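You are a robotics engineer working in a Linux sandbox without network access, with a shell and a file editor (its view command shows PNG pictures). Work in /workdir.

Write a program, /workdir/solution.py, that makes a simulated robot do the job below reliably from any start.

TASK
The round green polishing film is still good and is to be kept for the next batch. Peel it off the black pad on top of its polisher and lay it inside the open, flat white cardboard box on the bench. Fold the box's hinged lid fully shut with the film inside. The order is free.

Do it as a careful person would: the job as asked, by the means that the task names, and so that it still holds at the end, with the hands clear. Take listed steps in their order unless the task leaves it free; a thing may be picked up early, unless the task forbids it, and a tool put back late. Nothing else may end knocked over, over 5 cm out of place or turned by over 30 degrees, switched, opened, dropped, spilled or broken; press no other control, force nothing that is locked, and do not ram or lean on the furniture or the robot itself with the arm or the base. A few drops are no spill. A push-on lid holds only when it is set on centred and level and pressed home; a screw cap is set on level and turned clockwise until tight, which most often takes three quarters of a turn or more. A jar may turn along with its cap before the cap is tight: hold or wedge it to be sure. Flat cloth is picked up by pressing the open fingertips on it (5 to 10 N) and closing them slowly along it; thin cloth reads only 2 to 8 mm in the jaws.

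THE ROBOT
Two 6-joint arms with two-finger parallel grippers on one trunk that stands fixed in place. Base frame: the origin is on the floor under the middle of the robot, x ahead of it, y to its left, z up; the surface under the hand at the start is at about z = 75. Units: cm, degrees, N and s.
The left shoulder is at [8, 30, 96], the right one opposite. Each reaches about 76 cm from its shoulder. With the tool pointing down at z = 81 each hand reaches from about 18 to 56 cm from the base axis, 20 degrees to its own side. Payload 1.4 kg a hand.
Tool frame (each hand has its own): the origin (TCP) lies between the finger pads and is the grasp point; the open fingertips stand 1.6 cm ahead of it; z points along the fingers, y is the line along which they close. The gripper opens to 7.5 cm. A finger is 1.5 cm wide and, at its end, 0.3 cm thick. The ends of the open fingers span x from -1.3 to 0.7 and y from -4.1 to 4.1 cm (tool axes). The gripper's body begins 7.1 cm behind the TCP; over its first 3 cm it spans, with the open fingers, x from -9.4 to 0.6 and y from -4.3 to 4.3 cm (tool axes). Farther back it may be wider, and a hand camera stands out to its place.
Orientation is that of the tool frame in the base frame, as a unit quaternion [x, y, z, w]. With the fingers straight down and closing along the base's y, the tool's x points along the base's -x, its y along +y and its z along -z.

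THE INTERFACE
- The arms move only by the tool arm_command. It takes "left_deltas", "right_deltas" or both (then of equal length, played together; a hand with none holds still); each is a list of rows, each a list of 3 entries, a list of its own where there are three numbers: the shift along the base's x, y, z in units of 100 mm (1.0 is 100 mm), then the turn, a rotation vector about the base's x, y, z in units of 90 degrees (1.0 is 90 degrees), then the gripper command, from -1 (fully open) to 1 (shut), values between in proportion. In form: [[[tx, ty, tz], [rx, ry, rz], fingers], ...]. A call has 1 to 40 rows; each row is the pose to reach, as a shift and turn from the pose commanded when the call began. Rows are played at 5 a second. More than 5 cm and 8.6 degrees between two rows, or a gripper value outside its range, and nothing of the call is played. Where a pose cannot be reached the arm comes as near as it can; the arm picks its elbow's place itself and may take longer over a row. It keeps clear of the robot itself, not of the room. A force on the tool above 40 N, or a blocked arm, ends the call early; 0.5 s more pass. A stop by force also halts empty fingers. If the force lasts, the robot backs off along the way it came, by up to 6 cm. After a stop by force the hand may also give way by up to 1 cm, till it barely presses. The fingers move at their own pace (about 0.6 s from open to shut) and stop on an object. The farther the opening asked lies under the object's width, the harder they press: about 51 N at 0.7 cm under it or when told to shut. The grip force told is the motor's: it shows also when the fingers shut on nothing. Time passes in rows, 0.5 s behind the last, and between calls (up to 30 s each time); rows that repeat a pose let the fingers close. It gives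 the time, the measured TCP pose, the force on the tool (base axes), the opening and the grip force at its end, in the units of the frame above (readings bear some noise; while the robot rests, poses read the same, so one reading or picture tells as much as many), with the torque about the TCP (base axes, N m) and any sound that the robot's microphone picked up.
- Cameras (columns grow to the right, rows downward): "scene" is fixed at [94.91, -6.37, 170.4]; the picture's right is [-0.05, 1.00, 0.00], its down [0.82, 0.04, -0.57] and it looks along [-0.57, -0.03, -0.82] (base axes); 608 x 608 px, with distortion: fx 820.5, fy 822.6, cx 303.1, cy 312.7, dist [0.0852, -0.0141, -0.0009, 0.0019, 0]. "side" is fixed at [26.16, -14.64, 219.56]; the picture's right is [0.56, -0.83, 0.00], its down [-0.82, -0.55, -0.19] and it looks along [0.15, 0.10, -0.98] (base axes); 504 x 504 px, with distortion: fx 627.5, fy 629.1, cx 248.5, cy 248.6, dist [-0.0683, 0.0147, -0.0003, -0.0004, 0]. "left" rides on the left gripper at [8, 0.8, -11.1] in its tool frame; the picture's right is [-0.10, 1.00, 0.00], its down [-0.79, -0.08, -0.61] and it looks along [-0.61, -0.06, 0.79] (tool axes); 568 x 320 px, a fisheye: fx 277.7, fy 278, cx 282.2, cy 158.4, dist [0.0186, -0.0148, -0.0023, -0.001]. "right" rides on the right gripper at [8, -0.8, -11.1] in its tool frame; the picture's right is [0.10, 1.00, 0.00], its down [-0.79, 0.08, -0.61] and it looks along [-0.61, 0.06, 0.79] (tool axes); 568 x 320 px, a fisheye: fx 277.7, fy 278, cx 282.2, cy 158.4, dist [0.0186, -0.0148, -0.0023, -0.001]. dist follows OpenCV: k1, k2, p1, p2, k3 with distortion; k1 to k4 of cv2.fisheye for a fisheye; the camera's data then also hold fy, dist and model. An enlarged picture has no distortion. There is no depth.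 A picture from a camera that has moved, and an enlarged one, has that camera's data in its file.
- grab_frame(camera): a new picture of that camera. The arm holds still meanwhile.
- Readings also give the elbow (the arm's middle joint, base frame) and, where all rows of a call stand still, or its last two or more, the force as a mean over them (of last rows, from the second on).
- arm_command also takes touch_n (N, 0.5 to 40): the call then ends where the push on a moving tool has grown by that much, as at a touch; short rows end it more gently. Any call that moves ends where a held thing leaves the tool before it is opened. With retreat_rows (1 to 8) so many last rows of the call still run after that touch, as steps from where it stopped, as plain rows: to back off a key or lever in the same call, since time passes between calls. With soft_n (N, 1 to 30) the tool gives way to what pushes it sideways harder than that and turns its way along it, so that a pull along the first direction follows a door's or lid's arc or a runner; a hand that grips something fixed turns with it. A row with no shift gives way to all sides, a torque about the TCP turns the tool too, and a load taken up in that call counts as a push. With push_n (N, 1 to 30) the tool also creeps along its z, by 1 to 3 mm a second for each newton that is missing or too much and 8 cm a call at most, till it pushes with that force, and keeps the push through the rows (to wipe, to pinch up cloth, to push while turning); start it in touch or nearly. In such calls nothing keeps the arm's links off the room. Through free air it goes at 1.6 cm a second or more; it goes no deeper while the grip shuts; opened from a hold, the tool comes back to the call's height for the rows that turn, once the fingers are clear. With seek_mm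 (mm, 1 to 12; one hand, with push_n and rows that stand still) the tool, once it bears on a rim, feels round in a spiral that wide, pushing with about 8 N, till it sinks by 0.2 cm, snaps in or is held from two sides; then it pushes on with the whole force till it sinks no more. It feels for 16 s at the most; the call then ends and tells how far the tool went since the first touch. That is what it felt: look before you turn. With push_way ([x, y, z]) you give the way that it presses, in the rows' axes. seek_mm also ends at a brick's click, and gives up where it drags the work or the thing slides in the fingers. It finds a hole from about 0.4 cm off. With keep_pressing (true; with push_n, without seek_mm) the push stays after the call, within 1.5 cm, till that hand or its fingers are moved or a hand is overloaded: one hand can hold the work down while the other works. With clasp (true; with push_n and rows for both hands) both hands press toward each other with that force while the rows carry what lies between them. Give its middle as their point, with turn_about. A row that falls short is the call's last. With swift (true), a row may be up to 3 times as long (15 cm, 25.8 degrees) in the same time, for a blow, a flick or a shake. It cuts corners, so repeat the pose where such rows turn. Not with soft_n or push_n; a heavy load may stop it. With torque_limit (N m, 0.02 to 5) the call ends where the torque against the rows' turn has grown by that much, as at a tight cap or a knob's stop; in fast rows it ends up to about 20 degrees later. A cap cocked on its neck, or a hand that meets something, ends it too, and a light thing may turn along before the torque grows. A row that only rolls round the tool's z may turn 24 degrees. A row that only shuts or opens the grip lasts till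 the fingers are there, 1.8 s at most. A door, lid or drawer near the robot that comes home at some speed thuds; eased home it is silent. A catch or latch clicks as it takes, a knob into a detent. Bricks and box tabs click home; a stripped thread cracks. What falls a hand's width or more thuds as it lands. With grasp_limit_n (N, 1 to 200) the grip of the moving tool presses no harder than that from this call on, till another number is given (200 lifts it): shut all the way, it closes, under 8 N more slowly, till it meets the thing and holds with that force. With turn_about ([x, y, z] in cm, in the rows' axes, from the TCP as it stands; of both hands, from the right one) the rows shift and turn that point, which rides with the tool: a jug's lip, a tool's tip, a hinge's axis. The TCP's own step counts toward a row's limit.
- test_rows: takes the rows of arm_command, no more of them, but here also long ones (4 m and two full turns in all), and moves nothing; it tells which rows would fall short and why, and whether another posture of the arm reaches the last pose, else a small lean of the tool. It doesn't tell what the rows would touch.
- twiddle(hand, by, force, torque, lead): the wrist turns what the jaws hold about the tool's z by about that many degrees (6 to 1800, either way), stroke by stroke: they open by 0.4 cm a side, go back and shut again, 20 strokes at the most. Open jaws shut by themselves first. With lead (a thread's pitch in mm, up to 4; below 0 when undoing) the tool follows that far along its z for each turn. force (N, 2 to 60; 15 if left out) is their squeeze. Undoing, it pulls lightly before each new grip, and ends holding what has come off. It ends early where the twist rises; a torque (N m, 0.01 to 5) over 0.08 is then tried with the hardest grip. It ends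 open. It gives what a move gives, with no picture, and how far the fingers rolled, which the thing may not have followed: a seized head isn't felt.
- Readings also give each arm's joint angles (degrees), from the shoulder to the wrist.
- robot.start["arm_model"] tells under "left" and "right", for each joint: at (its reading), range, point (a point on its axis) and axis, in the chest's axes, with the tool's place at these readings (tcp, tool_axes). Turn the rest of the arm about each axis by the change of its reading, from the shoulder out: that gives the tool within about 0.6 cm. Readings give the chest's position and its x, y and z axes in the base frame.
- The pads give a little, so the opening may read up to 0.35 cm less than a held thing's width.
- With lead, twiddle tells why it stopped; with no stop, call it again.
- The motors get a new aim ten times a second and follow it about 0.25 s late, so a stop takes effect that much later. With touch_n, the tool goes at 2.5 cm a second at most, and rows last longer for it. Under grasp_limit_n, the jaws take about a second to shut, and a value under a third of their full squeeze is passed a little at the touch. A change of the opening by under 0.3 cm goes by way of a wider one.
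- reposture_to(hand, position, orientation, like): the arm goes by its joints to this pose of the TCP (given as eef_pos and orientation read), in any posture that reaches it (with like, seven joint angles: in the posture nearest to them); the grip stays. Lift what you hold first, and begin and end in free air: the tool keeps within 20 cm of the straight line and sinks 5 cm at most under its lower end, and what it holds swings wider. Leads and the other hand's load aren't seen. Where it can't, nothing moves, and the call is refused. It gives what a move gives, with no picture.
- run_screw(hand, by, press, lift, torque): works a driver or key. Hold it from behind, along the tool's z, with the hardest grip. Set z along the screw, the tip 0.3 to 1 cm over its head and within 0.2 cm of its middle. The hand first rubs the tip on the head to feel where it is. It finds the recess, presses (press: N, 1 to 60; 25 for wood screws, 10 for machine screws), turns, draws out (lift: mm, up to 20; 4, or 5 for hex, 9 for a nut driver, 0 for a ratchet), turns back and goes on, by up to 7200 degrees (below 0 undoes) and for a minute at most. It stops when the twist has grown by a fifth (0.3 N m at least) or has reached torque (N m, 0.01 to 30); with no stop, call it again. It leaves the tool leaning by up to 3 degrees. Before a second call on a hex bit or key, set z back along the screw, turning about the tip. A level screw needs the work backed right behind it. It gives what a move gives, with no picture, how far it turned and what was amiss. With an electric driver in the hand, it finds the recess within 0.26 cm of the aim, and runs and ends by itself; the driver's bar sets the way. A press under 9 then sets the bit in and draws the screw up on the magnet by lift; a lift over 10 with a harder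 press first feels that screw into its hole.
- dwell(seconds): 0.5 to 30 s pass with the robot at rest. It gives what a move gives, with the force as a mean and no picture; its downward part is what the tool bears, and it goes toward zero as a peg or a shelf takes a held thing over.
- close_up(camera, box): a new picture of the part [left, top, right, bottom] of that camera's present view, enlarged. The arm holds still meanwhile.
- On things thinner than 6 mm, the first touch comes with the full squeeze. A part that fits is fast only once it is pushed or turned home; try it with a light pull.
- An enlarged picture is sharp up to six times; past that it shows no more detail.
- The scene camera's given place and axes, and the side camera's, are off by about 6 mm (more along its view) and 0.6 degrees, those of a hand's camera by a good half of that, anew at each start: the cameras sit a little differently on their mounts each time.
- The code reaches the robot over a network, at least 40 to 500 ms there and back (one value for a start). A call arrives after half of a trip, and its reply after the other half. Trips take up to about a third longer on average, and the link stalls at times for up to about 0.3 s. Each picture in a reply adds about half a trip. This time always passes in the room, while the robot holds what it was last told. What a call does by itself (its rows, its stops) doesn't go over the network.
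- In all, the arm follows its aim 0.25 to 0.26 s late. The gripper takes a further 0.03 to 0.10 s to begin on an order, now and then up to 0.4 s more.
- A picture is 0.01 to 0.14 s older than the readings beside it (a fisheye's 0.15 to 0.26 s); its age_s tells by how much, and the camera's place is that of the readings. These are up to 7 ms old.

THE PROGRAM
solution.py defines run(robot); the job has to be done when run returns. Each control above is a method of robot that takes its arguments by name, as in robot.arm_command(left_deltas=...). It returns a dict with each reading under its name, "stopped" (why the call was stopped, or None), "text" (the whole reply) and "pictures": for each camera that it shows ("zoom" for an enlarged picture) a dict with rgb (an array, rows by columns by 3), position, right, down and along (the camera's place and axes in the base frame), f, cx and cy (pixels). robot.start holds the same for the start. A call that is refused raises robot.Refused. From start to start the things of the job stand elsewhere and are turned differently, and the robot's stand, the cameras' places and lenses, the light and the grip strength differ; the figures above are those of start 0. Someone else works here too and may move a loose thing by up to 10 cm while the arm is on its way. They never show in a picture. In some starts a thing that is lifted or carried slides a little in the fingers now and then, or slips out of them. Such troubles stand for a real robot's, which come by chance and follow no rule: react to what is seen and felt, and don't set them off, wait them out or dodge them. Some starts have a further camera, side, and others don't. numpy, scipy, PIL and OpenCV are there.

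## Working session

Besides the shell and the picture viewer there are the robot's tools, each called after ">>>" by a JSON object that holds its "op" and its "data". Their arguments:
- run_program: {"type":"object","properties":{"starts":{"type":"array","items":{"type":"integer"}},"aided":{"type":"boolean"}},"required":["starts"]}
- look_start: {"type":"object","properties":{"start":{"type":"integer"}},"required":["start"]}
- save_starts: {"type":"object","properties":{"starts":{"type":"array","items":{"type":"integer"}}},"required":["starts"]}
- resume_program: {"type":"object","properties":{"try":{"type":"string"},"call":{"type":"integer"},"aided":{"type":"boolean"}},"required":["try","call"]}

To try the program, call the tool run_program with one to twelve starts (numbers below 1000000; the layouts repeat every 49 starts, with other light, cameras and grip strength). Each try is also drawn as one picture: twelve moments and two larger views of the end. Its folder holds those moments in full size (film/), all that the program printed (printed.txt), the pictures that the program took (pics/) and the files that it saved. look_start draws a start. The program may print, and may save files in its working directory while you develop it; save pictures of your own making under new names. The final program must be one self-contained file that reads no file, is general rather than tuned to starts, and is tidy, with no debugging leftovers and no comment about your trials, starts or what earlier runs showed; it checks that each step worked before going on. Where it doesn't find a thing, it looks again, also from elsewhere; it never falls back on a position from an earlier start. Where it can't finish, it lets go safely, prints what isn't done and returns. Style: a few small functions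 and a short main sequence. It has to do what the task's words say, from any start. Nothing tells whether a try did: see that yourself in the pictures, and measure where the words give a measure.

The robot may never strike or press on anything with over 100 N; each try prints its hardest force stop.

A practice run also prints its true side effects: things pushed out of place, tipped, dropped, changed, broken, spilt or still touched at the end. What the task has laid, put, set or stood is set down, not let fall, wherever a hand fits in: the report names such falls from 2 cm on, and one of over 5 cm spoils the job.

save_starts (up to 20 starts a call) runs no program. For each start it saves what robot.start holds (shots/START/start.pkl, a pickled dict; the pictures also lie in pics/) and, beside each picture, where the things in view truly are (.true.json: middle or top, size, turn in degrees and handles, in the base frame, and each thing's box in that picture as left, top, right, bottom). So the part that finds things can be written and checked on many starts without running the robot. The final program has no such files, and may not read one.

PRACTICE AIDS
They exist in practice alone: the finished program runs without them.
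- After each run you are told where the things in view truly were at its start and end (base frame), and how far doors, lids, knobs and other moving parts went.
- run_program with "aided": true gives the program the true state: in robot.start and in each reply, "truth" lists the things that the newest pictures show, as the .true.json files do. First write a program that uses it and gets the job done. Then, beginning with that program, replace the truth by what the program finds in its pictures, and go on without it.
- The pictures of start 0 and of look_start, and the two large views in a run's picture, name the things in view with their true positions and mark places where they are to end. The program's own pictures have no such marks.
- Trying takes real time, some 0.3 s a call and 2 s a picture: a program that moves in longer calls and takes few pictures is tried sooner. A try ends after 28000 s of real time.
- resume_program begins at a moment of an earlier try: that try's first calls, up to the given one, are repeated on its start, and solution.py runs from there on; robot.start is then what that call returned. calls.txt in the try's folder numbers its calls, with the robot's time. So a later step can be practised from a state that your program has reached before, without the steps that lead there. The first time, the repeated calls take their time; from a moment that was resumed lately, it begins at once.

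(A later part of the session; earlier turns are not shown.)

>>> {"op": "run_program", "data": {"starts": [5093,5063,5071,5066,5052,5062,5047,5057,5069,5056,5054,5079]}}

```text
start 5093: the program ran to its end; ended at 370 s after 161 calls; force stops 0; side effects: none; picture: runs/071_start5093/film.png
truly, at the start (base frame, cm): polishing film middle [76.9, 31.7, 101.9]; lapping film box middle [59.3, 8.9, 75.7], turned 125.0 degrees; film box lid middle [50.1, 2.6, 82.3], turned to 125.0 degrees (shut 0.0, open 125.0); bottle cap middle [52.8, 33.9, 90.2], turned -25.0 degrees; water bottle middle [52.8, 33.9, 82.8], turned -25.0 degrees; masking tape roll middle [47.4, 43.6, 76.0], turned -15.0 degrees; mains switch middle [35.4, 47.2, 78.5], turned to 12.0 degrees (shut -12.0, open 12.0); start key middle [34.8, 50.6, 87.0], slid to -0.0 (shut 0.0, open 0.1); mode key middle [61.8, 24.6, 87.0], slid to -0.0 (shut 0.0, open 0.1); clear key middle [33.2, 52.2, 87.0], slid to -0.0 (shut 0.0, open 0.1); up key middle [63.3, 23.0, 87.0], slid to -0.0 (shut 0.0, open 0.1); jog key middle [31.6, 53.8, 87.0], slid to -0.0 (shut 0.0, open 0.1); front right clamp lever middle [40.5, 51.0, 104.3], turned to 112.0 degrees (shut 0.0, open 115.0); down key middle [64.9, 21.4, 87.0], slid to -0.0 (shut 0.0, open 0.1); down key middle [30.1, 55.3, 87.0], slid to -0.0 (shut 0.0, open 0.1); front left clamp lever middle [62.1, 31.8, 104.3], turned to 0.0 degrees (shut 0.0, open 115.0)
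truly, at the end (base frame, cm): polishing film middle [59.3, 8.8, 75.4]; lapping film box middle [59.3, 9.0, 75.7], turned 125.0 degrees; film box lid middle [59.4, 9.0, 76.5], turned to -0.0 degrees (shut 0.0, open 125.0); front left clamp lever middle [62.1, 31.8, 104.3], turned to 0.0 degrees (shut 0.0, open 115.0); bottle cap middle [52.8, 33.9, 90.2], turned -25.0 degrees; mode key middle [61.8, 24.6, 87.0], slid to -0.0 (shut 0.0, open 0.1); up key middle [63.3, 23.0, 87.0], slid to -0.0 (shut 0.0, open 0.1); down key middle [64.9, 21.4, 87.0], slid to -0.0 (shut 0.0, open 0.1); jog key middle [66.5, 19.8, 87.0], slid to -0.0 (shut 0.0, open 0.1); clear key middle [68.0, 18.2, 87.0], slid to -0.0 (shut 0.0, open 0.1); water bottle middle [52.8, 33.9, 82.8], turned -25.0 degrees; start key middle [69.6, 16.6, 87.0], slid to -0.0 (shut 0.0, open 0.1); front right clamp lever middle [77.6, 17.0, 104.3], turned to 0.0 degrees (shut 0.0, open 115.0); rubber polishing pad middle [76.8, 31.6, 101.6], turned -45.0 degrees; platen middle [76.9, 31.7, 100.8], turned to -0.0 degrees (shut 0.0, open 360.0); front right clamp lever middle [40.5, 51.0, 104.3], turned to 112.0 degrees (shut 0.0, open 115.0)
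truly, parts that move: film box lid turns from 0 (shut) to 125 (open) degrees: 125 at the start, -0 to 125 on the way, -0 at the end; mains switch turns from -12 (shut) to 12 (open) degrees: 12 at the start, 12 to 12 on the way, 12 at the end; start key slides from 0 (shut) to 1 (open) mm: -0 at the start, -0 to -0 on the way, -0 at the end; mode key slides from 0 (shut) to 1 (open) mm: -0 at the start, -0 to -0 on the way, -0 at the end; clear key slides from 0 (shut) to 1 (open) mm: -0 at the start, -0 to -0 on the way, -0 at the end; up key slides from 0 (shut) to 1 (open) mm: -0 at the start, -0 to -0 on the way, -0 at the end; jog key slides from 0 (shut) to 1 (open) mm: -0 at the start, -0 to -0 on the way, -0 at the end; front right clamp lever turns from 0 (shut) to 115 (open) degrees: 112 at the start, 0 to 112 on the way, 0 at the end
Done: the film lies in the box and the lid is shut.

start 5063: the program ran to its end; ended at 359 s after 163 calls; force stops 0; side effects: none; picture: runs/071_start5063/film.png
truly, at the start (base frame, cm): polishing film middle [76.9, 24.6, 101.9]; lapping film box middle [54.0, 3.7, 75.7], turned 141.0 degrees; film box lid middle [47.0, -4.9, 82.3], turned to 125.0 degrees (shut 0.0, open 125.0); bottle cap middle [52.8, 26.9, 90.2], turned -25.0 degrees; start key middle [34.8, 43.5, 87.0], slid to -0.0 (shut 0.0, open 0.1); water bottle middle [52.8, 26.9, 82.8], turned -25.0 degrees; mains switch middle [35.4, 40.2, 78.5], turned to 12.0 degrees (shut -12.0, open 12.0); masking tape roll middle [47.4, 36.6, 76.0], turned -15.0 degrees; clear key middle [33.2, 45.1, 87.0], slid to -0.0 (shut 0.0, open 0.1); jog key middle [31.6, 46.7, 87.0], slid to -0.0 (shut 0.0, open 0.1); down key middle [30.1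, 48.3, 87.0], slid to -0.0 (shut 0.0, open 0.1); front right clamp lever middle [40.5, 43.9, 104.3], turned to 112.0 degrees (shut 0.0, open 115.0); up key middle [28.5, 49.8, 87.0], slid to -0.0 (shut 0.0, open 0.1); mode key middle [26.9, 51.4, 87.0], slid to -0.0 (shut 0.0, open 0.1); mode key middle [61.8, 17.5, 87.0], slid to -0.0 (shut 0.0, open 0.1); short-tailed cable coil middle [17.7, 35.1, 76.1], turned -45.0 degrees
truly, at the end (base frame, cm): polishing film middle [54.3, 3.6, 75.4]; lapping film box middle [54.0, 3.7, 75.7], turned 141.0 degrees; film box lid middle [54.1, 3.8, 76.5], turned to -0.0 degrees (shut 0.0, open 125.0); front left clamp lever middle [62.1, 24.8, 104.3], turned to -0.0 degrees (shut 0.0, open 115.0); bottle cap middle [52.8, 26.9, 90.2], turned -25.0 degrees; mode key middle [61.8, 17.5, 87.0], slid to -0.0 (shut 0.0, open 0.1); up key middle [63.3, 15.9, 87.0], slid to -0.0 (shut 0.0, open 0.1); down key middle [64.9, 14.3, 87.0], slid to -0.0 (shut 0.0, open 0.1); jog key middle [66.5, 12.7, 87.0], slid to -0.0 (shut 0.0, open 0.1); water bottle middle [52.8, 26.9, 82.8], turned -25.0 degrees; clear key middle [68.0, 11.1, 87.0], slid to -0.0 (shut 0.0, open 0.1); start key middle [69.6, 9.5, 87.0], slid to -0.0 (shut 0.0, open 0.1); rubber polishing pad middle [76.8, 24.7, 101.6], turned -45.0 degrees; platen middle [76.9, 24.6, 100.8], turned to -0.1 degrees (shut 0.0, open 360.0); front right clamp lever middle [77.6, 9.9, 104.3], turned to 0.0 degrees (shut 0.0, open 115.0); front right clamp lever middle [40.5, 43.9, 104.3], turned to 112.0 degrees (shut 0.0, open 115.0)
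truly, parts that move: film box lid turns from 0 (shut) to 125 (open) degrees: 125 at the start, -0 to 125 on the way, -0 at the end; start key slides from 0 (shut) to 1 (open) mm: -0 at the start, -0 to -0 on the way, -0 at the end; mains switch turns from -12 (shut) to 12 (open) degrees: 12 at the start, 12 to 12 on the way, 12 at the end; clear key slides from 0 (shut) to 1 (open) mm: -0 at the start, -0 to -0 on the way, -0 at the end; jog key slides from 0 (shut) to 1 (open) mm: -0 at the start, -0 to -0 on the way, -0 at the end; down key slides from 0 (shut) to 1 (open) mm: -0 at the start, -0 to -0 on the way, -0 at the end; front right clamp lever turns from 0 (shut) to 115 (open) degrees: 112 at the start, 0 to 112 on the way, 0 at the end; up key slides from 0 (shut) to 1 (open) mm: -0 at the start, -0 to -0 on the way, -0 at the end
Done: the film lies in the box and the lid is shut.

start 5071: the program ran to its end; ended at 319 s after 136 calls; force stops 0; side effects: none; picture: runs/071_start5071/film.png
truly, at the start (base frame, cm): polishing film middle [76.9, 17.6, 101.9]; lapping film box middle [53.5, -1.3, 75.7], turned -167.0 degrees; film box lid middle [55.9, -12.1, 82.3], turned to 125.0 degrees (shut 0.0, open 125.0); bottle cap middle [52.8, 19.8, 90.2], turned -25.0 degrees; water bottle middle [52.8, 19.8, 82.8], turned -25.0 degrees; masking tape roll middle [47.4, 29.5, 76.0], turned -15.0 degrees; rubber polishing pad middle [60.2, 38.5, 81.5], turned -48.0 degrees; rubber polishing pad middle [60.5, 38.1, 81.5], turned -48.0 degrees; rubber polishing pad middle [60.9, 37.7, 81.5], turned -48.0 degrees; rubber polishing pad middle [61.3, 37.3, 81.5], turned -48.0 degrees; rubber polishing pad middle [61.7, 36.9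, 81.5], turned -48.0 degrees; start key middle [34.8, 36.4, 87.0], slid to -0.0 (shut 0.0, open 0.1); mains switch middle [35.4, 33.1, 78.5], turned to 12.0 degrees (shut -12.0, open 12.0); clear plastic tub middle [63.6, 34.6, 78.7], turned -48.0 degrees; clear key middle [33.2, 38.0, 87.0], slid to -0.0 (shut 0.0, open 0.1); clear plastic bag middle [67.5, 30.6, 82.4]
truly, at the end (base frame, cm): polishing film middle [53.9, -1.2, 75.6]; lapping film box middle [53.5, -1.2, 75.7], turned -167.0 degrees; film box lid middle [53.5, -1.1, 76.5], turned to -0.0 degrees (shut 0.0, open 125.0); front right clamp lever middle [40.5, 36.9, 104.3], turned to 112.0 degrees (shut 0.0, open 115.0); front left clamp lever middle [28.3, 49.6, 104.3], turned to 115.0 degrees (shut 0.0, open 115.0); jog key middle [31.6, 39.6, 87.0], slid to -0.0 (shut 0.0, open 0.1); clear key middle [33.2, 38.0, 87.0], slid to -0.0 (shut 0.0, open 0.1); down key middle [30.1, 41.2, 87.0], slid to -0.0 (shut 0.0, open 0.1); start key middle [34.8, 36.4, 87.0], slid to -0.0 (shut 0.0, open 0.1); up key middle [28.5, 42.8, 87.0], slid to -0.0 (shut 0.0, open 0.1); mode key middle [26.9, 44.4, 87.0], slid to -0.0 (shut 0.0, open 0.1); polishing film middle [41.9, 51.7, 101.9]; rubber polishing pad middle [41.9, 51.7, 101.6], turned -45.0 degrees; platen middle [41.9, 51.7, 100.8], turned to 0.0 degrees (shut 0.0, open 360.0); mains switch middle [35.4, 33.1, 78.5], turned to 12.0 degrees (shut -12.0, open 12.0); short-tailed cable coil middle [17.7, 28.0, 76.1], turned -45.0 degrees
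truly, parts that move: film box lid turns from 0 (shut) to 125 (open) degrees: 125 at the start, -0 to 125 on the way, -0 at the end; start key slides from 0 (shut) to 1 (open) mm: -0 at the start, -0 to -0 on the way, -0 at the end; mains switch turns from -12 (shut) to 12 (open) degrees: 12 at the start, 12 to 12 on the way, 12 at the end; clear key slides from 0 (shut) to 1 (open) mm: -0 at the start, -0 to -0 on the way, -0 at the end; jog key slides from 0 (shut) to 1 (open) mm: -0 at the start, -0 to -0 on the way, -0 at the end; front left clamp lever turns from 0 (shut) to 115 (open) degrees: 0 at the start, 0 to 115 on the way, 115 at the end; down key slides from 0 (shut) to 1 (open) mm: -0 at the start, -0 to -0 on the way, -0 at the end; platen turns from 0 (shut) to 360 (open) degrees: 0 at the start, 0 to 0 on the way, 0 at the end
Done: the film lies in the box and the lid is shut.

start 5066: the program ran to its end; ended at 246 s after 116 calls; force stops 0; side effects: none; picture: runs/071_start5066/film.png
truly, at the start (base frame, cm): polishing film middle [74.1, -27.4, 101.9]; lapping film box middle [58.7, -1.4, 75.7], turned 33.0 degrees; film box lid middle [52.6, 7.8, 82.3], turned to 125.0 degrees (shut 0.0, open 125.0); waste water tub middle [37.1, -35.0, 80.0], turned -135.0 degrees; mains switch middle [55.6, -20.6, 78.5], turned to 12.0 degrees (shut -12.0, open 12.0); start key middle [59.0, -20.1, 87.0], slid to -0.0 (shut 0.0, open 0.1); clear key middle [60.6, -18.5, 87.0], slid to -0.0 (shut 0.0, open 0.1); bottle cap middle [39.2, -54.1, 90.2], turned -115.0 degrees; water bottle middle [39.2, -54.1, 82.8], turned -115.0 degrees; front right clamp lever middle [59.4, -28.1, 104.3], turned to 0.0 degrees (shut 0.0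, open 115.0); lint-free wipe middle [53.8, -47.1, 75.1]; jog key middle [62.2, -17.0, 87.0], slid to -0.0 (shut 0.0, open 0.1); down key middle [63.8, -15.4, 87.0], slid to -0.0 (shut 0.0, open 0.1); up key middle [65.4, -13.8, 87.0], slid to -0.0 (shut 0.0, open 0.1); mode key middle [67.0, -12.3, 87.0], slid to -0.0 (shut 0.0, open 0.1); second fibre polisher middle [71.7, -25.3, 91.2], turned -136.0 degrees
truly, at the end (base frame, cm): polishing film middle [58.9, -1.2, 75.4]; lapping film box middle [58.7, -1.4, 75.7], turned 34.0 degrees; film box lid middle [58.8, -1.5, 76.5], turned to -0.0 degrees (shut 0.0, open 125.0); waste water tub middle [37.1, -35.0, 80.0], turned -135.0 degrees; bottle cap middle [39.2, -54.1, 90.2], turned -115.0 degrees; bottle cap middle [76.4, -3.3, 90.2], turned -115.0 degrees; front right clamp lever middle [59.4, -28.1, 104.3], turned to 0.0 degrees (shut 0.0, open 115.0); water bottle middle [39.2, -54.1, 82.8], turned -115.0 degrees; mode key middle [67.0, -12.3, 87.0], slid to -0.0 (shut 0.0, open 0.1); up key middle [65.4, -13.8, 87.0], slid to -0.0 (shut 0.0, open 0.1); front left clamp lever middle [74.3, -12.6, 104.3], turned to 0.0 degrees (shut 0.0, open 115.0); down key middle [63.8, -15.4, 87.0], slid to -0.0 (shut 0.0, open 0.1); jog key middle [62.2, -17.0, 87.0], slid to -0.0 (shut 0.0, open 0.1); clear key middle [60.6, -18.5, 87.0], slid to -0.0 (shut 0.0, open 0.1); start key middle [59.0, -20.1, 87.0], slid to -0.0 (shut 0.0, open 0.1); water bottle middle [76.4, -3.3, 82.8], turned -115.0 degrees
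truly, parts that move: film box lid turns from 0 (shut) to 125 (open) degrees: 125 at the start, -0 to 125 on the way, -0 at the end; mains switch turns from -12 (shut) to 12 (open) degrees: 12 at the start, 12 to 12 on the way, 12 at the end; start key slides from 0 (shut) to 1 (open) mm: -0 at the start, -0 to -0 on the way, -0 at the end; clear key slides from 0 (shut) to 1 (open) mm: -0 at the start, -0 to -0 on the way, -0 at the end; front right clamp lever turns from 0 (shut) to 115 (open) degrees: 0 at the start, 0 to 0 on the way, 0 at the end; jog key slides from 0 (shut) to 1 (open) mm: -0 at the start, -0 to -0 on the way, -0 at the end; down key slides from 0 (shut) to 1 (open) mm: -0 at the start, -0 to -0 on the way, -0 at the end; up key slides from 0 (shut) to 1 (open) mm: -0 at the start, -0 to -0 on the way, -0 at the end
Done: the film lies in the box and the lid is shut.

start 5052: the program ran to its end; ended at 284 s after 119 calls; force stops 0; side effects: none; picture: runs/071_start5052/film.png
truly, at the start (base frame, cm): polishing film middle [71.8, 3.1, 101.9]; lapping film box middle [42.7, -2.3, 75.7], turned 178.0 degrees; film box lid middle [42.3, -13.4, 82.3], turned to 125.0 degrees (shut 0.0, open 125.0); waste water tub middle [51.0, -28.5, 80.0], turned -90.0 degrees; bottle cap middle [56.3, 21.7, 90.2], turned -70.0 degrees; water bottle middle [56.3, 21.7, 82.8], turned -70.0 degrees; mains switch middle [53.4, 43.4, 78.5], turned to 12.0 degrees (shut -12.0, open 12.0); start key middle [55.4, 46.2, 87.0], slid to -0.0 (shut 0.0, open 0.1); masking tape roll middle [59.4, 32.3, 76.0], turned -60.0 degrees; clear key middle [55.4, 48.4, 87.0], slid to -0.0 (shut 0.0, open 0.1); short-tailed cable coil middle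 [37.4, 52.3, 76.1], turned -90.0 degrees; jog key middle [55.4, 50.6, 87.0], slid to -0.0 (shut 0.0, open 0.1); mode key middle [56.1, 8.7, 87.0], slid to -0.0 (shut 0.0, open 0.1); down key middle [55.4, 52.9, 87.0], slid to -0.0 (shut 0.0, open 0.1); bottle cap middle [66.0, -40.5, 90.2], turned -70.0 degrees; front right clamp lever middle [59.7, 42.4, 104.3], turned to 112.0 degrees (shut 0.0, open 115.0)
truly, at the end (base frame, cm): polishing film middle [43.1, -2.5, 75.4]; lapping film box middle [42.7, -2.2, 75.7], turned 177.0 degrees; film box lid middle [42.7, -2.1, 76.5], turned to -0.0 degrees (shut 0.0, open 125.0); front right clamp lever middle [61.9, -7.9, 104.3], turned to 0.0 degrees (shut 0.0, open 115.0); start key middle [55.9, -2.5, 87.0], slid to -0.0 (shut 0.0, open 0.1); clear key middle [55.9, -0.3, 87.0], slid to -0.0 (shut 0.0, open 0.1); jog key middle [56.0, 2.0, 87.0], slid to -0.0 (shut 0.0, open 0.1); down key middle [56.0, 4.2, 87.0], slid to -0.0 (shut 0.0, open 0.1); up key middle [56.0, 6.5, 87.0], slid to -0.0 (shut 0.0, open 0.1); mains switch middle [53.9, -5.2, 78.5], turned to 12.0 degrees (shut -12.0, open 12.0); mode key middle [56.1, 8.7, 87.0], slid to -0.0 (shut 0.0, open 0.1); front left clamp lever middle [61.4, 13.6, 104.3], turned to 0.0 degrees (shut 0.0, open 115.0); rubber polishing pad middle [71.8, 3.1, 101.6], turned -90.0 degrees; platen middle [71.8, 3.1, 100.8], turned to -0.0 degrees (shut 0.0, open 360.0); second fibre polisher middle [68.6, 2.8, 91.2], turned -91.0 degrees; waste water tub middle [51.0, -28.5, 80.0], turned -90.0 degrees
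truly, parts that move: film box lid turns from 0 (shut) to 125 (open) degrees: 125 at the start, -0 to 125 on the way, -0 at the end; mains switch turns from -12 (shut) to 12 (open) degrees: 12 at the start, 12 to 12 on the way, 12 at the end; start key slides from 0 (shut) to 1 (open) mm: -0 at the start, -0 to -0 on the way, -0 at the end; clear key slides from 0 (shut) to 1 (open) mm: -0 at the start, -0 to -0 on the way, -0 at the end; jog key slides from 0 (shut) to 1 (open) mm: -0 at the start, -0 to -0 on the way, -0 at the end; mode key slides from 0 (shut) to 1 (open) mm: -0 at the start, -0 to -0 on the way, -0 at the end; down key slides from 0 (shut) to 1 (open) mm: -0 at the start, -0 to -0 on the way, -0 at the end; front right clamp lever turns from 0 (shut) to 115 (open) degrees: 112 at the start, 0 to 112 on the way, 0 at the end
Done: the film lies in the box and the lid is shut.

start 5062: the program ran to its end; ended at 249 s after 114 calls; force stops 0; side effects: none; picture: runs/071_start5062/film.png
truly, at the start (base frame, cm): polishing film middle [71.8, -1.9, 101.9]; lapping film box middle [42.8, -10.0, 75.7], turned -27.0 degrees; film box lid middle [47.9, -0.2, 82.3], turned to 124.8 degrees (shut 0.0, open 125.0); waste water tub middle [51.0, -33.5, 80.0], turned -90.0 degrees; mains switch middle [53.4, 38.4, 78.5], turned to 12.0 degrees (shut -12.0, open 12.0); start key middle [55.4, 41.2, 87.0], slid to -0.0 (shut 0.0, open 0.1); clear key middle [55.4, 43.4, 87.0], slid to -0.0 (shut 0.0, open 0.1); bottle cap middle [56.3, 16.7, 90.2], turned -70.0 degrees; short-tailed cable coil middle [37.4, 47.3, 76.1], turned -90.0 degrees; jog key middle [55.4, 45.6, 87.0], slid to -0.0 (shut 0.0, open 0.1); water bottle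 middle [56.3, 16.7, 82.8], turned -70.0 degrees; down key middle [55.4, 47.9, 87.0], slid to -0.0 (shut 0.0, open 0.1); masking tape roll middle [59.4, 27.3, 76.0], turned -60.0 degrees; up key middle [55.4, 50.1, 87.0], slid to -0.0 (shut 0.0, open 0.1); mains switch middle [53.9, -10.2, 78.5], turned to 12.0 degrees (shut -12.0, open 12.0); front right clamp lever middle [59.7, 37.4, 104.3], turned to 112.0 degrees (shut 0.0, open 115.0)
truly, at the end (base frame, cm): polishing film middle [43.1, -10.2, 75.4]; lapping film box middle [42.7, -10.1, 75.7], turned -27.0 degrees; film box lid middle [42.7, -10.2, 76.5], turned to -0.0 degrees (shut 0.0, open 125.0); front left clamp lever middle [61.4, 8.6, 104.3], turned to 0.0 degrees (shut 0.0, open 115.0); mode key middle [56.1, 3.7, 87.0], slid to -0.0 (shut 0.0, open 0.1); up key middle [56.0, 1.5, 87.0], slid to -0.0 (shut 0.0, open 0.1); down key middle [56.0, -0.8, 87.0], slid to -0.0 (shut 0.0, open 0.1); jog key middle [56.0, -3.0, 87.0], slid to -0.0 (shut 0.0, open 0.1); clear key middle [55.9, -5.3, 87.0], slid to -0.0 (shut 0.0, open 0.1); bottle cap middle [56.3, 16.7, 90.2], turned -70.0 degrees; start key middle [55.9, -7.5, 87.0], slid to -0.0 (shut 0.0, open 0.1); front right clamp lever middle [61.9, -12.9, 104.3], turned to 0.0 degrees (shut 0.0, open 115.0); water bottle middle [56.3, 16.7, 82.8], turned -70.0 degrees; rubber polishing pad middle [71.7, -2.0, 101.6], turned -90.0 degrees; platen middle [71.8, -1.9, 100.8], turned to -0.0 degrees (shut 0.0, open 360.0); mains switch middle [53.9, -10.2, 78.5], turned to 12.0 degrees (shut -12.0, open 12.0)
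truly, parts that move: film box lid turns from 0 (shut) to 125 (open) degrees: 124.8 at the start, -0 to 125 on the way, -0 at the end; mains switch turns from -12 (shut) to 12 (open) degrees: 12 at the start, 12 to 12 on the way, 12 at the end; start key slides from 0 (shut) to 1 (open) mm: -0 at the start, -0 to -0 on the way, -0 at the end; clear key slides from 0 (shut) to 1 (open) mm: -0 at the start, -0 to -0 on the way, -0 at the end; jog key slides from 0 (shut) to 1 (open) mm: -0 at the start, -0 to -0 on the way, -0 at the end; down key slides from 0 (shut) to 1 (open) mm: -0 at the start, -0 to -0 on the way, -0 at the end; up key slides from 0 (shut) to 1 (open) mm: -0 at the start, -0 to -0 on the way, -0 at the end; mains switch turns from -12 (shut) to 12 (open) degrees: 12 at the start, 12 to 12 on the way, 12 at the end
Done: the film lies in the box and the lid is shut.

start 5047: the program ran to its end; ended at 242 s after 104 calls; force stops 0; side effects: none; picture: runs/071_start5047/film.png
truly, at the start (base frame, cm): polishing film middle [71.8, -6.9, 101.9]; lapping film box middle [44.7, -15.1, 75.7], turned -11.0 degrees; film box lid middle [46.7, -4.2, 82.3], turned to 125.0 degrees (shut 0.0, open 125.0); start key middle [55.4, 36.2, 87.0], slid to -0.0 (shut 0.0, open 0.1); waste water tub middle [51.0, -38.5, 80.0], turned -90.0 degrees; mains switch middle [53.4, 33.4, 78.5], turned to 12.0 degrees (shut -12.0, open 12.0); clear key middle [55.4, 38.4, 87.0], slid to -0.0 (shut 0.0, open 0.1); short-tailed cable coil middle [37.4, 42.3, 76.1], turned -90.0 degrees; mains switch middle [53.9, -15.2, 78.5], turned to 12.0 degrees (shut -12.0, open 12.0); mode key middle [55.4, 47.4, 87.0], slid to -0.0 (shut 0.0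, open 0.1); start key middle [55.9, -12.5, 87.0], slid to -0.0 (shut 0.0, open 0.1); bottle cap middle [56.3, 11.7, 90.2], turned -70.0 degrees; front right clamp lever middle [59.7, 32.4, 104.3], turned to 112.0 degrees (shut 0.0, open 115.0); masking tape roll middle [59.4, 22.3, 76.0], turned -60.0 degrees; clear key middle [55.9, -10.3, 87.0], slid to -0.0 (shut 0.0, open 0.1); water bottle middle [56.3, 11.7, 82.8], turned -70.0 degrees
truly, at the end (base frame, cm): polishing film middle [45.2, -15.1, 75.4]; lapping film box middle [44.8, -15.3, 75.7], turned -10.0 degrees; film box lid middle [44.8, -15.4, 76.5], turned to -0.0 degrees (shut 0.0, open 125.0); front left clamp lever middle [61.4, 3.6, 104.3], turned to 0.0 degrees (shut 0.0, open 115.0); bottle cap middle [56.3, 11.7, 90.2], turned -70.0 degrees; mode key middle [56.1, -1.3, 87.0], slid to -0.0 (shut 0.0, open 0.1); up key middle [56.0, -3.5, 87.0], slid to -0.0 (shut 0.0, open 0.1); down key middle [56.0, -5.8, 87.0], slid to -0.0 (shut 0.0, open 0.1); jog key middle [56.0, -8.0, 87.0], slid to -0.0 (shut 0.0, open 0.1); clear key middle [55.9, -10.3, 87.0], slid to -0.0 (shut 0.0, open 0.1); start key middle [55.9, -12.5, 87.0], slid to -0.0 (shut 0.0, open 0.1); front right clamp lever middle [61.9, -17.9, 104.3], turned to 0.0 degrees (shut 0.0, open 115.0); water bottle middle [56.3, 11.7, 82.8], turned -70.0 degrees; rubber polishing pad middle [71.8, -6.9, 101.6], turned -90.0 degrees; platen middle [71.8, -6.9, 100.8], turned to -0.0 degrees (shut 0.0, open 360.0); mains switch middle [53.9, -15.2, 78.5], turned to 12.0 degrees (shut -12.0, open 12.0)
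truly, parts that move: film box lid turns from 0 (shut) to 125 (open) degrees: 125 at the start, -0 to 125 on the way, -0 at the end; start key slides from 0 (shut) to 1 (open) mm: -0 at the start, -0 to -0 on the way, -0 at the end; mains switch turns from -12 (shut) to 12 (open) degrees: 12 at the start, 12 to 12 on the way, 12 at the end; clear key slides from 0 (shut) to 1 (open) mm: -0 at the start, -0 to -0 on the way, -0 at the end; mains switch turns from -12 (shut) to 12 (open) degrees: 12 at the start, 12 to 12 on the way, 12 at the end; mode key slides from 0 (shut) to 1 (open) mm: -0 at the start, -0 to -0 on the way, -0 at the end; front right clamp lever turns from 0 (shut) to 115 (open) degrees: 112 at the start, 0 to 112 on the way, 0 at the end; jog key slides from 0 (shut) to 1 (open) mm: -0 at the start, -0 to -0 on the way, -0 at the end
Done: the film lies in the box and the lid is shut.

start 5057: the program ran to its end; ended at 248 s after 104 calls; force stops 0; side effects: none; picture: runs/071_start5057/film.png
truly, at the start (base frame, cm): polishing film middle [62.8, 31.7, 101.9]; lapping film box middle [43.6, 10.4, 75.7], turned -163.0 degrees; film box lid middle [46.8, -0.2, 82.3], turned to 125.0 degrees (shut 0.0, open 125.0); mode key middle [47.6, 24.6, 87.0], slid to -0.0 (shut 0.0, open 0.1); up key middle [49.2, 23.0, 87.0], slid to -0.0 (shut 0.0, open 0.1); bottle cap middle [38.6, 33.9, 90.2], turned -25.0 degrees; down key middle [50.8, 21.4, 87.0], slid to -0.0 (shut 0.0, open 0.1); jog key middle [52.3, 19.8, 87.0], slid to -0.0 (shut 0.0, open 0.1); water bottle middle [38.6, 33.9, 82.8], turned -25.0 degrees; clear key middle [53.9, 18.2, 87.0], slid to -0.0 (shut 0.0, open 0.1); start key middle [55.5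, 16.6, 87.0], slid to -0.0 (shut 0.0, open 0.1); front left clamp lever middle [48.0, 31.8, 104.3], turned to 0.0 degrees (shut 0.0, open 115.0); mains switch middle [56.0, 13.2, 78.5], turned to 12.0 degrees (shut -12.0, open 12.0); second fibre polisher middle [60.7, 29.3, 91.2], turned -46.0 degrees; masking tape roll middle [33.2, 43.6, 76.0], turned -15.0 degrees; clear plastic bag middle [53.3, 44.8, 82.4]
truly, at the end (base frame, cm): polishing film middle [44.1, 10.6, 75.4]; lapping film box middle [43.8, 10.5, 75.7], turned -164.0 degrees; film box lid middle [43.8, 10.6, 76.5], turned to -0.0 degrees (shut 0.0, open 125.0); front right clamp lever middle [26.4, 51.0, 104.3], turned to 112.0 degrees (shut 0.0, open 115.0); bottle cap middle [38.6, 33.9, 90.2], turned -25.0 degrees; front left clamp lever middle [48.0, 31.8, 104.3], turned to 0.0 degrees (shut 0.0, open 115.0); start key middle [20.7, 50.6, 87.0], slid to -0.0 (shut 0.0, open 0.1); water bottle middle [38.6, 33.9, 82.8], turned -25.0 degrees; clear key middle [19.1, 52.2, 87.0], slid to -0.0 (shut 0.0, open 0.1); start key middle [55.5, 16.6, 87.0], slid to -0.0 (shut 0.0, open 0.1); front right clamp lever middle [63.5, 17.0, 104.3], turned to 0.0 degrees (shut 0.0, open 115.0); mode key middle [47.6, 24.6, 87.0], slid to -0.0 (shut 0.0, open 0.1); clear key middle [53.9, 18.2, 87.0], slid to -0.0 (shut 0.0, open 0.1); jog key middle [52.3, 19.8, 87.0], slid to -0.0 (shut 0.0, open 0.1); mains switch middle [21.2, 47.2, 78.5], turned to 12.0 degrees (shut -12.0, open 12.0); up key middle [49.2, 23.0, 87.0], slid to -0.0 (shut 0.0, open 0.1)
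truly, parts that move: film box lid turns from 0 (shut) to 125 (open) degrees: 125 at the start, -0 to 125 on the way, -0 at the end; mode key slides from 0 (shut) to 1 (open) mm: -0 at the start, -0 to -0 on the way, -0 at the end; up key slides from 0 (shut) to 1 (open) mm: -0 at the start, -0 to -0 on the way, -0 at the end; down key slides from 0 (shut) to 1 (open) mm: -0 at the start, -0 to -0 on the way, -0 at the end; jog key slides from 0 (shut) to 1 (open) mm: -0 at the start, -0 to -0 on the way, -0 at the end; clear key slides from 0 (shut) to 1 (open) mm: -0 at the start, -0 to -0 on the way, -0 at the end; start key slides from 0 (shut) to 1 (open) mm: -0 at the start, -0 to -0 on the way, -0 at the end; front left clamp lever turns from 0 (shut) to 115 (open) degrees: 0 at the start, 0 to 0 on the way, 0 at the end
Done: the film lies in the box and the lid is shut.

start 5069: the program ran to its end; ended at 233 s after 97 calls; force stops 0; side effects: none; picture: runs/071_start5069/film.png
truly, at the start (base frame, cm): polishing film middle [60.0, -48.6, 101.9]; lapping film box middle [42.6, -24.3, 75.7], turned 51.0 degrees; film box lid middle [33.9, -17.4, 82.3], turned to 125.0 degrees (shut 0.0, open 125.0); clear key middle [46.4, -39.7, 87.0], slid to -0.0 (shut 0.0, open 0.1); start key middle [44.8, -41.3, 87.0], slid to -0.0 (shut 0.0, open 0.1); up key middle [51.3, -35.1, 87.0], slid to -0.0 (shut 0.0, open 0.1); mode key middle [52.9, -33.5, 87.0], slid to -0.0 (shut 0.0, open 0.1); mains switch middle [41.5, -41.8, 78.5], turned to 12.0 degrees (shut -12.0, open 12.0); bottle cap middle [62.2, -24.5, 90.2], turned -115.0 degrees; water bottle middle [62.2, -24.5, 82.8], turned -115.0 degrees; second fibre polisher middle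 [57.6, -46.5, 91.2], turned -136.0 degrees; front right clamp lever middle [45.3, -49.3, 104.3], turned to 0.0 degrees (shut 0.0, open 115.0); front left clamp lever middle [60.1, -33.8, 104.3], turned to 0.0 degrees (shut 0.0, open 115.0); platen crank middle [59.3, -48.3, 100.0], turned to 0.0 degrees (shut 0.0, open 360.0); platen middle [60.0, -48.6, 100.8], turned to -0.0 degrees (shut 0.0, open 360.0); rubber polishing pad middle [60.0, -48.6, 101.6], turned -135.0 degrees
truly, at the end (base frame, cm): polishing film middle [42.8, -24.6, 75.4]; lapping film box middle [42.6, -24.3, 75.7], turned 51.0 degrees; film box lid middle [42.7, -24.4, 76.5], turned to -0.0 degrees (shut 0.0, open 125.0); front left clamp lever middle [60.1, -33.8, 104.3], turned to 0.0 degrees (shut 0.0, open 115.0); front right clamp lever middle [45.3, -49.3, 104.3], turned to 0.0 degrees (shut 0.0, open 115.0); down key middle [49.7, -36.6, 87.0], slid to -0.0 (shut 0.0, open 0.1); jog key middle [48.0, -38.2, 87.0], slid to -0.0 (shut 0.0, open 0.1); up key middle [51.3, -35.1, 87.0], slid to -0.0 (shut 0.0, open 0.1); clear key middle [46.4, -39.7, 87.0], slid to -0.0 (shut 0.0, open 0.1); mode key middle [52.9, -33.5, 87.0], slid to -0.0 (shut 0.0, open 0.1); start key middle [44.8, -41.3, 87.0], slid to -0.0 (shut 0.0, open 0.1); rubber polishing pad middle [60.0, -48.6, 101.6], turned -135.0 degrees; platen middle [60.0, -48.6, 100.8], turned to -0.0 degrees (shut 0.0, open 360.0); bottle cap middle [62.2, -24.5, 90.2], turned -115.0 degrees; second fibre polisher middle [57.6, -46.5, 91.2], turned -136.0 degrees; mains switch middle [41.5, -41.8, 78.5], turned to 12.0 degrees (shut -12.0, open 12.0)
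truly, parts that move: film box lid turns from 0 (shut) to 125 (open) degrees: 125 at the start, -0 to 125 on the way, -0 at the end; clear key slides from 0 (shut) to 1 (open) mm: -0 at the start, -0 to -0 on the way, -0 at the end; start key slides from 0 (shut) to 1 (open) mm: -0 at the start, -0 to -0 on the way, -0 at the end; up key slides from 0 (shut) to 1 (open) mm: -0 at the start, -0 to -0 on the way, -0 at the end; mode key slides from 0 (shut) to 1 (open) mm: -0 at the start, -0 to -0 on the way, -0 at the end; mains switch turns from -12 (shut) to 12 (open) degrees: 12 at the start, 12 to 12 on the way, 12 at the end; front right clamp lever turns from 0 (shut) to 115 (open) degrees: 0 at the start, 0 to 0 on the way, 0 at the end; front left clamp lever turns from 0 (shut) to 115 (open) degrees: 0 at the start, 0 to 0 on the way, 0 at the end
Done: the film lies in the box and the lid is shut.

start 5056: the program ran to its end; ended at 194 s after 95 calls; force stops 0; side effects: none; picture: runs/071_start5056/film.png
truly, at the start (base frame, cm): polishing film middle [66.8, -11.9, 101.9]; lapping film box middle [37.6, -18.9, 75.7], turned 88.0 degrees; film box lid middle [26.5, -18.5, 82.3], turned to 125.0 degrees (shut 0.0, open 125.0); short-tailed cable coil middle [32.4, 37.3, 76.1], turned -90.0 degrees; mains switch middle [48.9, -20.2, 78.5], turned to 12.0 degrees (shut -12.0, open 12.0); start key middle [50.9, -17.5, 87.0], slid to -0.0 (shut 0.0, open 0.1); waste water tub middle [46.0, -43.5, 80.0], turned -90.0 degrees; clear key middle [50.9, -15.3, 87.0], slid to -0.0 (shut 0.0, open 0.1); start key middle [50.4, 31.2, 87.0], slid to -0.0 (shut 0.0, open 0.1); clear key middle [50.4, 33.4, 87.0], slid to -0.0 (shut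 0.0, open 0.1); mains switch middle [48.4, 28.4, 78.5], turned to 12.0 degrees (shut -12.0, open 12.0); jog key middle [51.0, -13.0, 87.0], slid to -0.0 (shut 0.0, open 0.1); jog key middle [50.4, 35.6, 87.0], slid to -0.0 (shut 0.0, open 0.1); down key middle [50.4, 37.9, 87.0], slid to -0.0 (shut 0.0, open 0.1); up key middle [50.4, 40.1, 87.0], slid to -0.0 (shut 0.0, open 0.1); down key middle [51.0, -10.8, 87.0], slid to -0.0 (shut 0.0, open 0.1)
truly, at the end (base frame, cm): polishing film middle [38.6, -18.8, 75.4]; lapping film box middle [38.4, -18.8, 75.7], turned 87.0 degrees; film box lid middle [38.5, -18.8, 76.5], turned to -0.0 degrees (shut 0.0, open 125.0); front right clamp lever middle [56.9, -22.9, 104.3], turned to 0.0 degrees (shut 0.0, open 115.0); start key middle [50.9, -17.5, 87.0], slid to -0.0 (shut 0.0, open 0.1); clear key middle [50.9, -15.3, 87.0], slid to -0.0 (shut 0.0, open 0.1); jog key middle [51.0, -13.0, 87.0], slid to -0.0 (shut 0.0, open 0.1); down key middle [51.0, -10.8, 87.0], slid to -0.0 (shut 0.0, open 0.1); up key middle [51.0, -8.5, 87.0], slid to -0.0 (shut 0.0, open 0.1); mains switch middle [48.9, -20.2, 78.5], turned to 12.0 degrees (shut -12.0, open 12.0); mode key middle [51.1, -6.3, 87.0], slid to -0.0 (shut 0.0, open 0.1); platen crank middle [66.1, -12.2, 100.0], turned to 0.0 degrees (shut 0.0, open 360.0); rubber polishing pad middle [66.8, -11.9, 101.6], turned -90.0 degrees; waste water tub middle [46.0, -43.5, 80.0], turned -90.0 degrees; platen middle [66.8, -11.9, 100.8], turned to -0.0 degrees (shut 0.0, open 360.0); front left clamp lever middle [56.4, -1.4, 104.3], turned to 0.0 degrees (shut 0.0, open 115.0)
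truly, parts that move: film box lid turns from 0 (shut) to 125 (open) degrees: 125 at the start, -0 to 125 on the way, -0 at the end; mains switch turns from -12 (shut) to 12 (open) degrees: 12 at the start, 12 to 12 on the way, 12 at the end; start key slides from 0 (shut) to 1 (open) mm: -0 at the start, -0 to -0 on the way, -0 at the end; clear key slides from 0 (shut) to 1 (open) mm: -0 at the start, -0 to -0 on the way, -0 at the end; mains switch turns from -12 (shut) to 12 (open) degrees: 12 at the start, 12 to 12 on the way, 12 at the end; jog key slides from 0 (shut) to 1 (open) mm: -0 at the start, -0 to -0 on the way, -0 at the end; down key slides from 0 (shut) to 1 (open) mm: -0 at the start, -0 to -0 on the way, -0 at the end; up key slides from 0 (shut) to 1 (open) mm: -0 at the start, -0 to -0 on the way, -0 at the end
Done: the film lies in the box and the lid is shut.

start 5054: the program ran to its end; ended at 214 s after 101 calls; force stops 0; side effects: none; picture: runs/071_start5054/film.png
truly, at the start (base frame, cm): polishing film middle [61.8, 3.1, 101.9]; lapping film box middle [31.4, 4.7, 75.7], turned -179.0 degrees; film box lid middle [31.7, -6.4, 82.3], turned to 125.0 degrees (shut 0.0, open 125.0); waste water tub middle [41.0, -28.5, 80.0], turned -90.0 degrees; bottle cap middle [46.3, 21.7, 90.2], turned -70.0 degrees; water bottle middle [46.3, 21.7, 82.8], turned -70.0 degrees; masking tape roll middle [49.4, 32.3, 76.0], turned -60.0 degrees; mains switch middle [43.4, 43.4, 78.5], turned to 12.0 degrees (shut -12.0, open 12.0); start key middle [45.4, 46.2, 87.0], slid to -0.0 (shut 0.0, open 0.1); bottle cap middle [56.0, -40.5, 90.2], turned -70.0 degrees; clear key middle [45.4, 48.4, 87.0], slid to -0.0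 (shut 0.0, open 0.1); water bottle middle [56.0, -40.5, 82.8], turned -70.0 degrees; jog key middle [45.4, 50.6, 87.0], slid to -0.0 (shut 0.0, open 0.1); mode key middle [46.1, 8.7, 87.0], slid to -0.0 (shut 0.0, open 0.1); front right clamp lever middle [49.7, 42.4, 104.3], turned to 112.0 degrees (shut 0.0, open 115.0); down key middle [45.4, 52.9, 87.0], slid to -0.0 (shut 0.0, open 0.1)
truly, at the end (base frame, cm): polishing film middle [31.7, 5.2, 75.4]; lapping film box middle [31.4, 5.0, 75.7], turned -179.0 degrees; film box lid middle [31.4, 5.1, 76.5], turned to -0.0 degrees (shut 0.0, open 125.0); front right clamp lever middle [51.9, -7.9, 104.3], turned to 0.0 degrees (shut 0.0, open 115.0); clear key middle [45.9, -0.3, 87.0], slid to -0.0 (shut 0.0, open 0.1); jog key middle [46.0, 2.0, 87.0], slid to -0.0 (shut 0.0, open 0.1); start key middle [45.9, -2.5, 87.0], slid to -0.0 (shut 0.0, open 0.1); front left clamp lever middle [51.4, 13.6, 104.3], turned to 0.0 degrees (shut 0.0, open 115.0); down key middle [46.0, 4.2, 87.0], slid to -0.0 (shut 0.0, open 0.1); up key middle [46.0, 6.5, 87.0], slid to -0.0 (shut 0.0, open 0.1); mode key middle [46.1, 8.7, 87.0], slid to -0.0 (shut 0.0, open 0.1); rubber polishing pad middle [61.8, 3.1, 101.6], turned -90.0 degrees; platen middle [61.8, 3.1, 100.8], turned to -0.0 degrees (shut 0.0, open 360.0); bottle cap middle [46.3, 21.7, 90.2], turned -70.0 degrees; mains switch middle [43.9, -5.2, 78.5], turned to 12.0 degrees (shut -12.0, open 12.0); second fibre polisher middle [58.6, 2.8, 91.2], turned -91.0 degrees
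truly, parts that move: film box lid turns from 0 (shut) to 125 (open) degrees: 125 at the start, -0 to 125 on the way, -0 at the end; mains switch turns from -12 (shut) to 12 (open) degrees: 12 at the start, 12 to 12 on the way, 12 at the end; start key slides from 0 (shut) to 1 (open) mm: -0 at the start, -0 to -0 on the way, -0 at the end; clear key slides from 0 (shut) to 1 (open) mm: -0 at the start, -0 to -0 on the way, -0 at the end; jog key slides from 0 (shut) to 1 (open) mm: -0 at the start, -0 to -0 on the way, -0 at the end; mode key slides from 0 (shut) to 1 (open) mm: -0 at the start, -0 to -0 on the way, -0 at the end; front right clamp lever turns from 0 (shut) to 115 (open) degrees: 112 at the start, 0 to 112 on the way, 0 at the end; down key slides from 0 (shut) to 1 (open) mm: -0 at the start, -0 to -0 on the way, -0 at the end
Done: the film lies in the box and the lid is shut.

start 5079: the program ran to its end; ended at 254 s after 110 calls; force stops 0; side effects: none; picture: runs/071_start5079/film.png
truly, at the start (base frame, cm): polishing film middle [71.8, 13.1, 101.9]; lapping film box middle [41.6, 11.4, 75.7], turned 71.0 degrees; film box lid middle [31.2, 15.1, 82.3], turned to 125.0 degrees (shut 0.0, open 125.0); bottle cap middle [56.3, 31.7, 90.2], turned -70.0 degrees; water bottle middle [56.3, 31.7, 82.8], turned -70.0 degrees; waste water tub middle [51.0, -18.5, 80.0], turned -90.0 degrees; mode key middle [56.1, 18.7, 87.0], slid to -0.0 (shut 0.0, open 0.1); up key middle [56.0, 16.5, 87.0], slid to -0.0 (shut 0.0, open 0.1); down key middle [56.0, 14.2, 87.0], slid to -0.0 (shut 0.0, open 0.1); jog key middle [56.0, 12.0, 87.0], slid to -0.0 (shut 0.0, open 0.1); clear key middle [55.9, 9.7, 87.0], slid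 to -0.0 (shut 0.0, open 0.1); bottle cap middle [66.0, -30.5, 90.2], turned -70.0 degrees; masking tape roll middle [59.4, 42.3, 76.0], turned -60.0 degrees; water bottle middle [66.0, -30.5, 82.8], turned -70.0 degrees; front left clamp lever middle [61.4, 23.6, 104.3], turned to 0.0 degrees (shut 0.0, open 115.0); start key middle [55.9, 7.5, 87.0], slid to -0.0 (shut 0.0, open 0.1)
truly, at the end (base frame, cm): polishing film middle [42.5, 11.0, 75.4]; lapping film box middle [42.3, 11.2, 75.7], turned 71.0 degrees; film box lid middle [42.3, 11.2, 76.5], turned to -0.0 degrees (shut 0.0, open 125.0); front left clamp lever middle [61.4, 23.6, 104.3], turned to 0.0 degrees (shut 0.0, open 115.0); mode key middle [56.1, 18.7, 87.0], slid to -0.0 (shut 0.0, open 0.1); up key middle [56.0, 16.5, 87.0], slid to -0.0 (shut 0.0, open 0.1); down key middle [56.0, 14.2, 87.0], slid to -0.0 (shut 0.0, open 0.1); jog key middle [56.0, 12.0, 87.0], slid to -0.0 (shut 0.0, open 0.1); bottle cap middle [56.3, 31.7, 90.2], turned -70.0 degrees; clear key middle [55.9, 9.7, 87.0], slid to -0.0 (shut 0.0, open 0.1); start key middle [55.9, 7.5, 87.0], slid to -0.0 (shut 0.0, open 0.1); front right clamp lever middle [61.9, 2.1, 104.3], turned to 0.0 degrees (shut 0.0, open 115.0); rubber polishing pad middle [71.8, 13.1, 101.6], turned -90.0 degrees; platen middle [71.8, 13.1, 100.8], turned to -0.0 degrees (shut 0.0, open 360.0); water bottle middle [56.3, 31.7, 82.8], turned -70.0 degrees; second fibre polisher middle [68.6, 12.8, 91.2], turned -91.0 degrees
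truly, parts that move: film box lid turns from 0 (shut) to 125 (open) degrees: 125 at the start, -0 to 125 on the way, -0 at the end; mode key slides from 0 (shut) to 1 (open) mm: -0 at the start, -0 to -0 on the way, -0 at the end; up key slides from 0 (shut) to 1 (open) mm: -0 at the start, -0 to -0 on the way, -0 at the end; down key slides from 0 (shut) to 1 (open) mm: -0 at the start, -0 to -0 on the way, -0 at the end; jog key slides from 0 (shut) to 1 (open) mm: -0 at the start, -0 to -0 on the way, -0 at the end; clear key slides from 0 (shut) to 1 (open) mm: -0 at the start, -0 to -0 on the way, -0 at the end; front left clamp lever turns from 0 (shut) to 115 (open) degrees: 0 at the start, 0 to 0 on the way, 0 at the end; start key slides from 0 (shut) to 1 (open) mm: -0 at the start, -0 to -0 on the way, -0 at the end
Done: the film lies in the box and the lid is shut.
```

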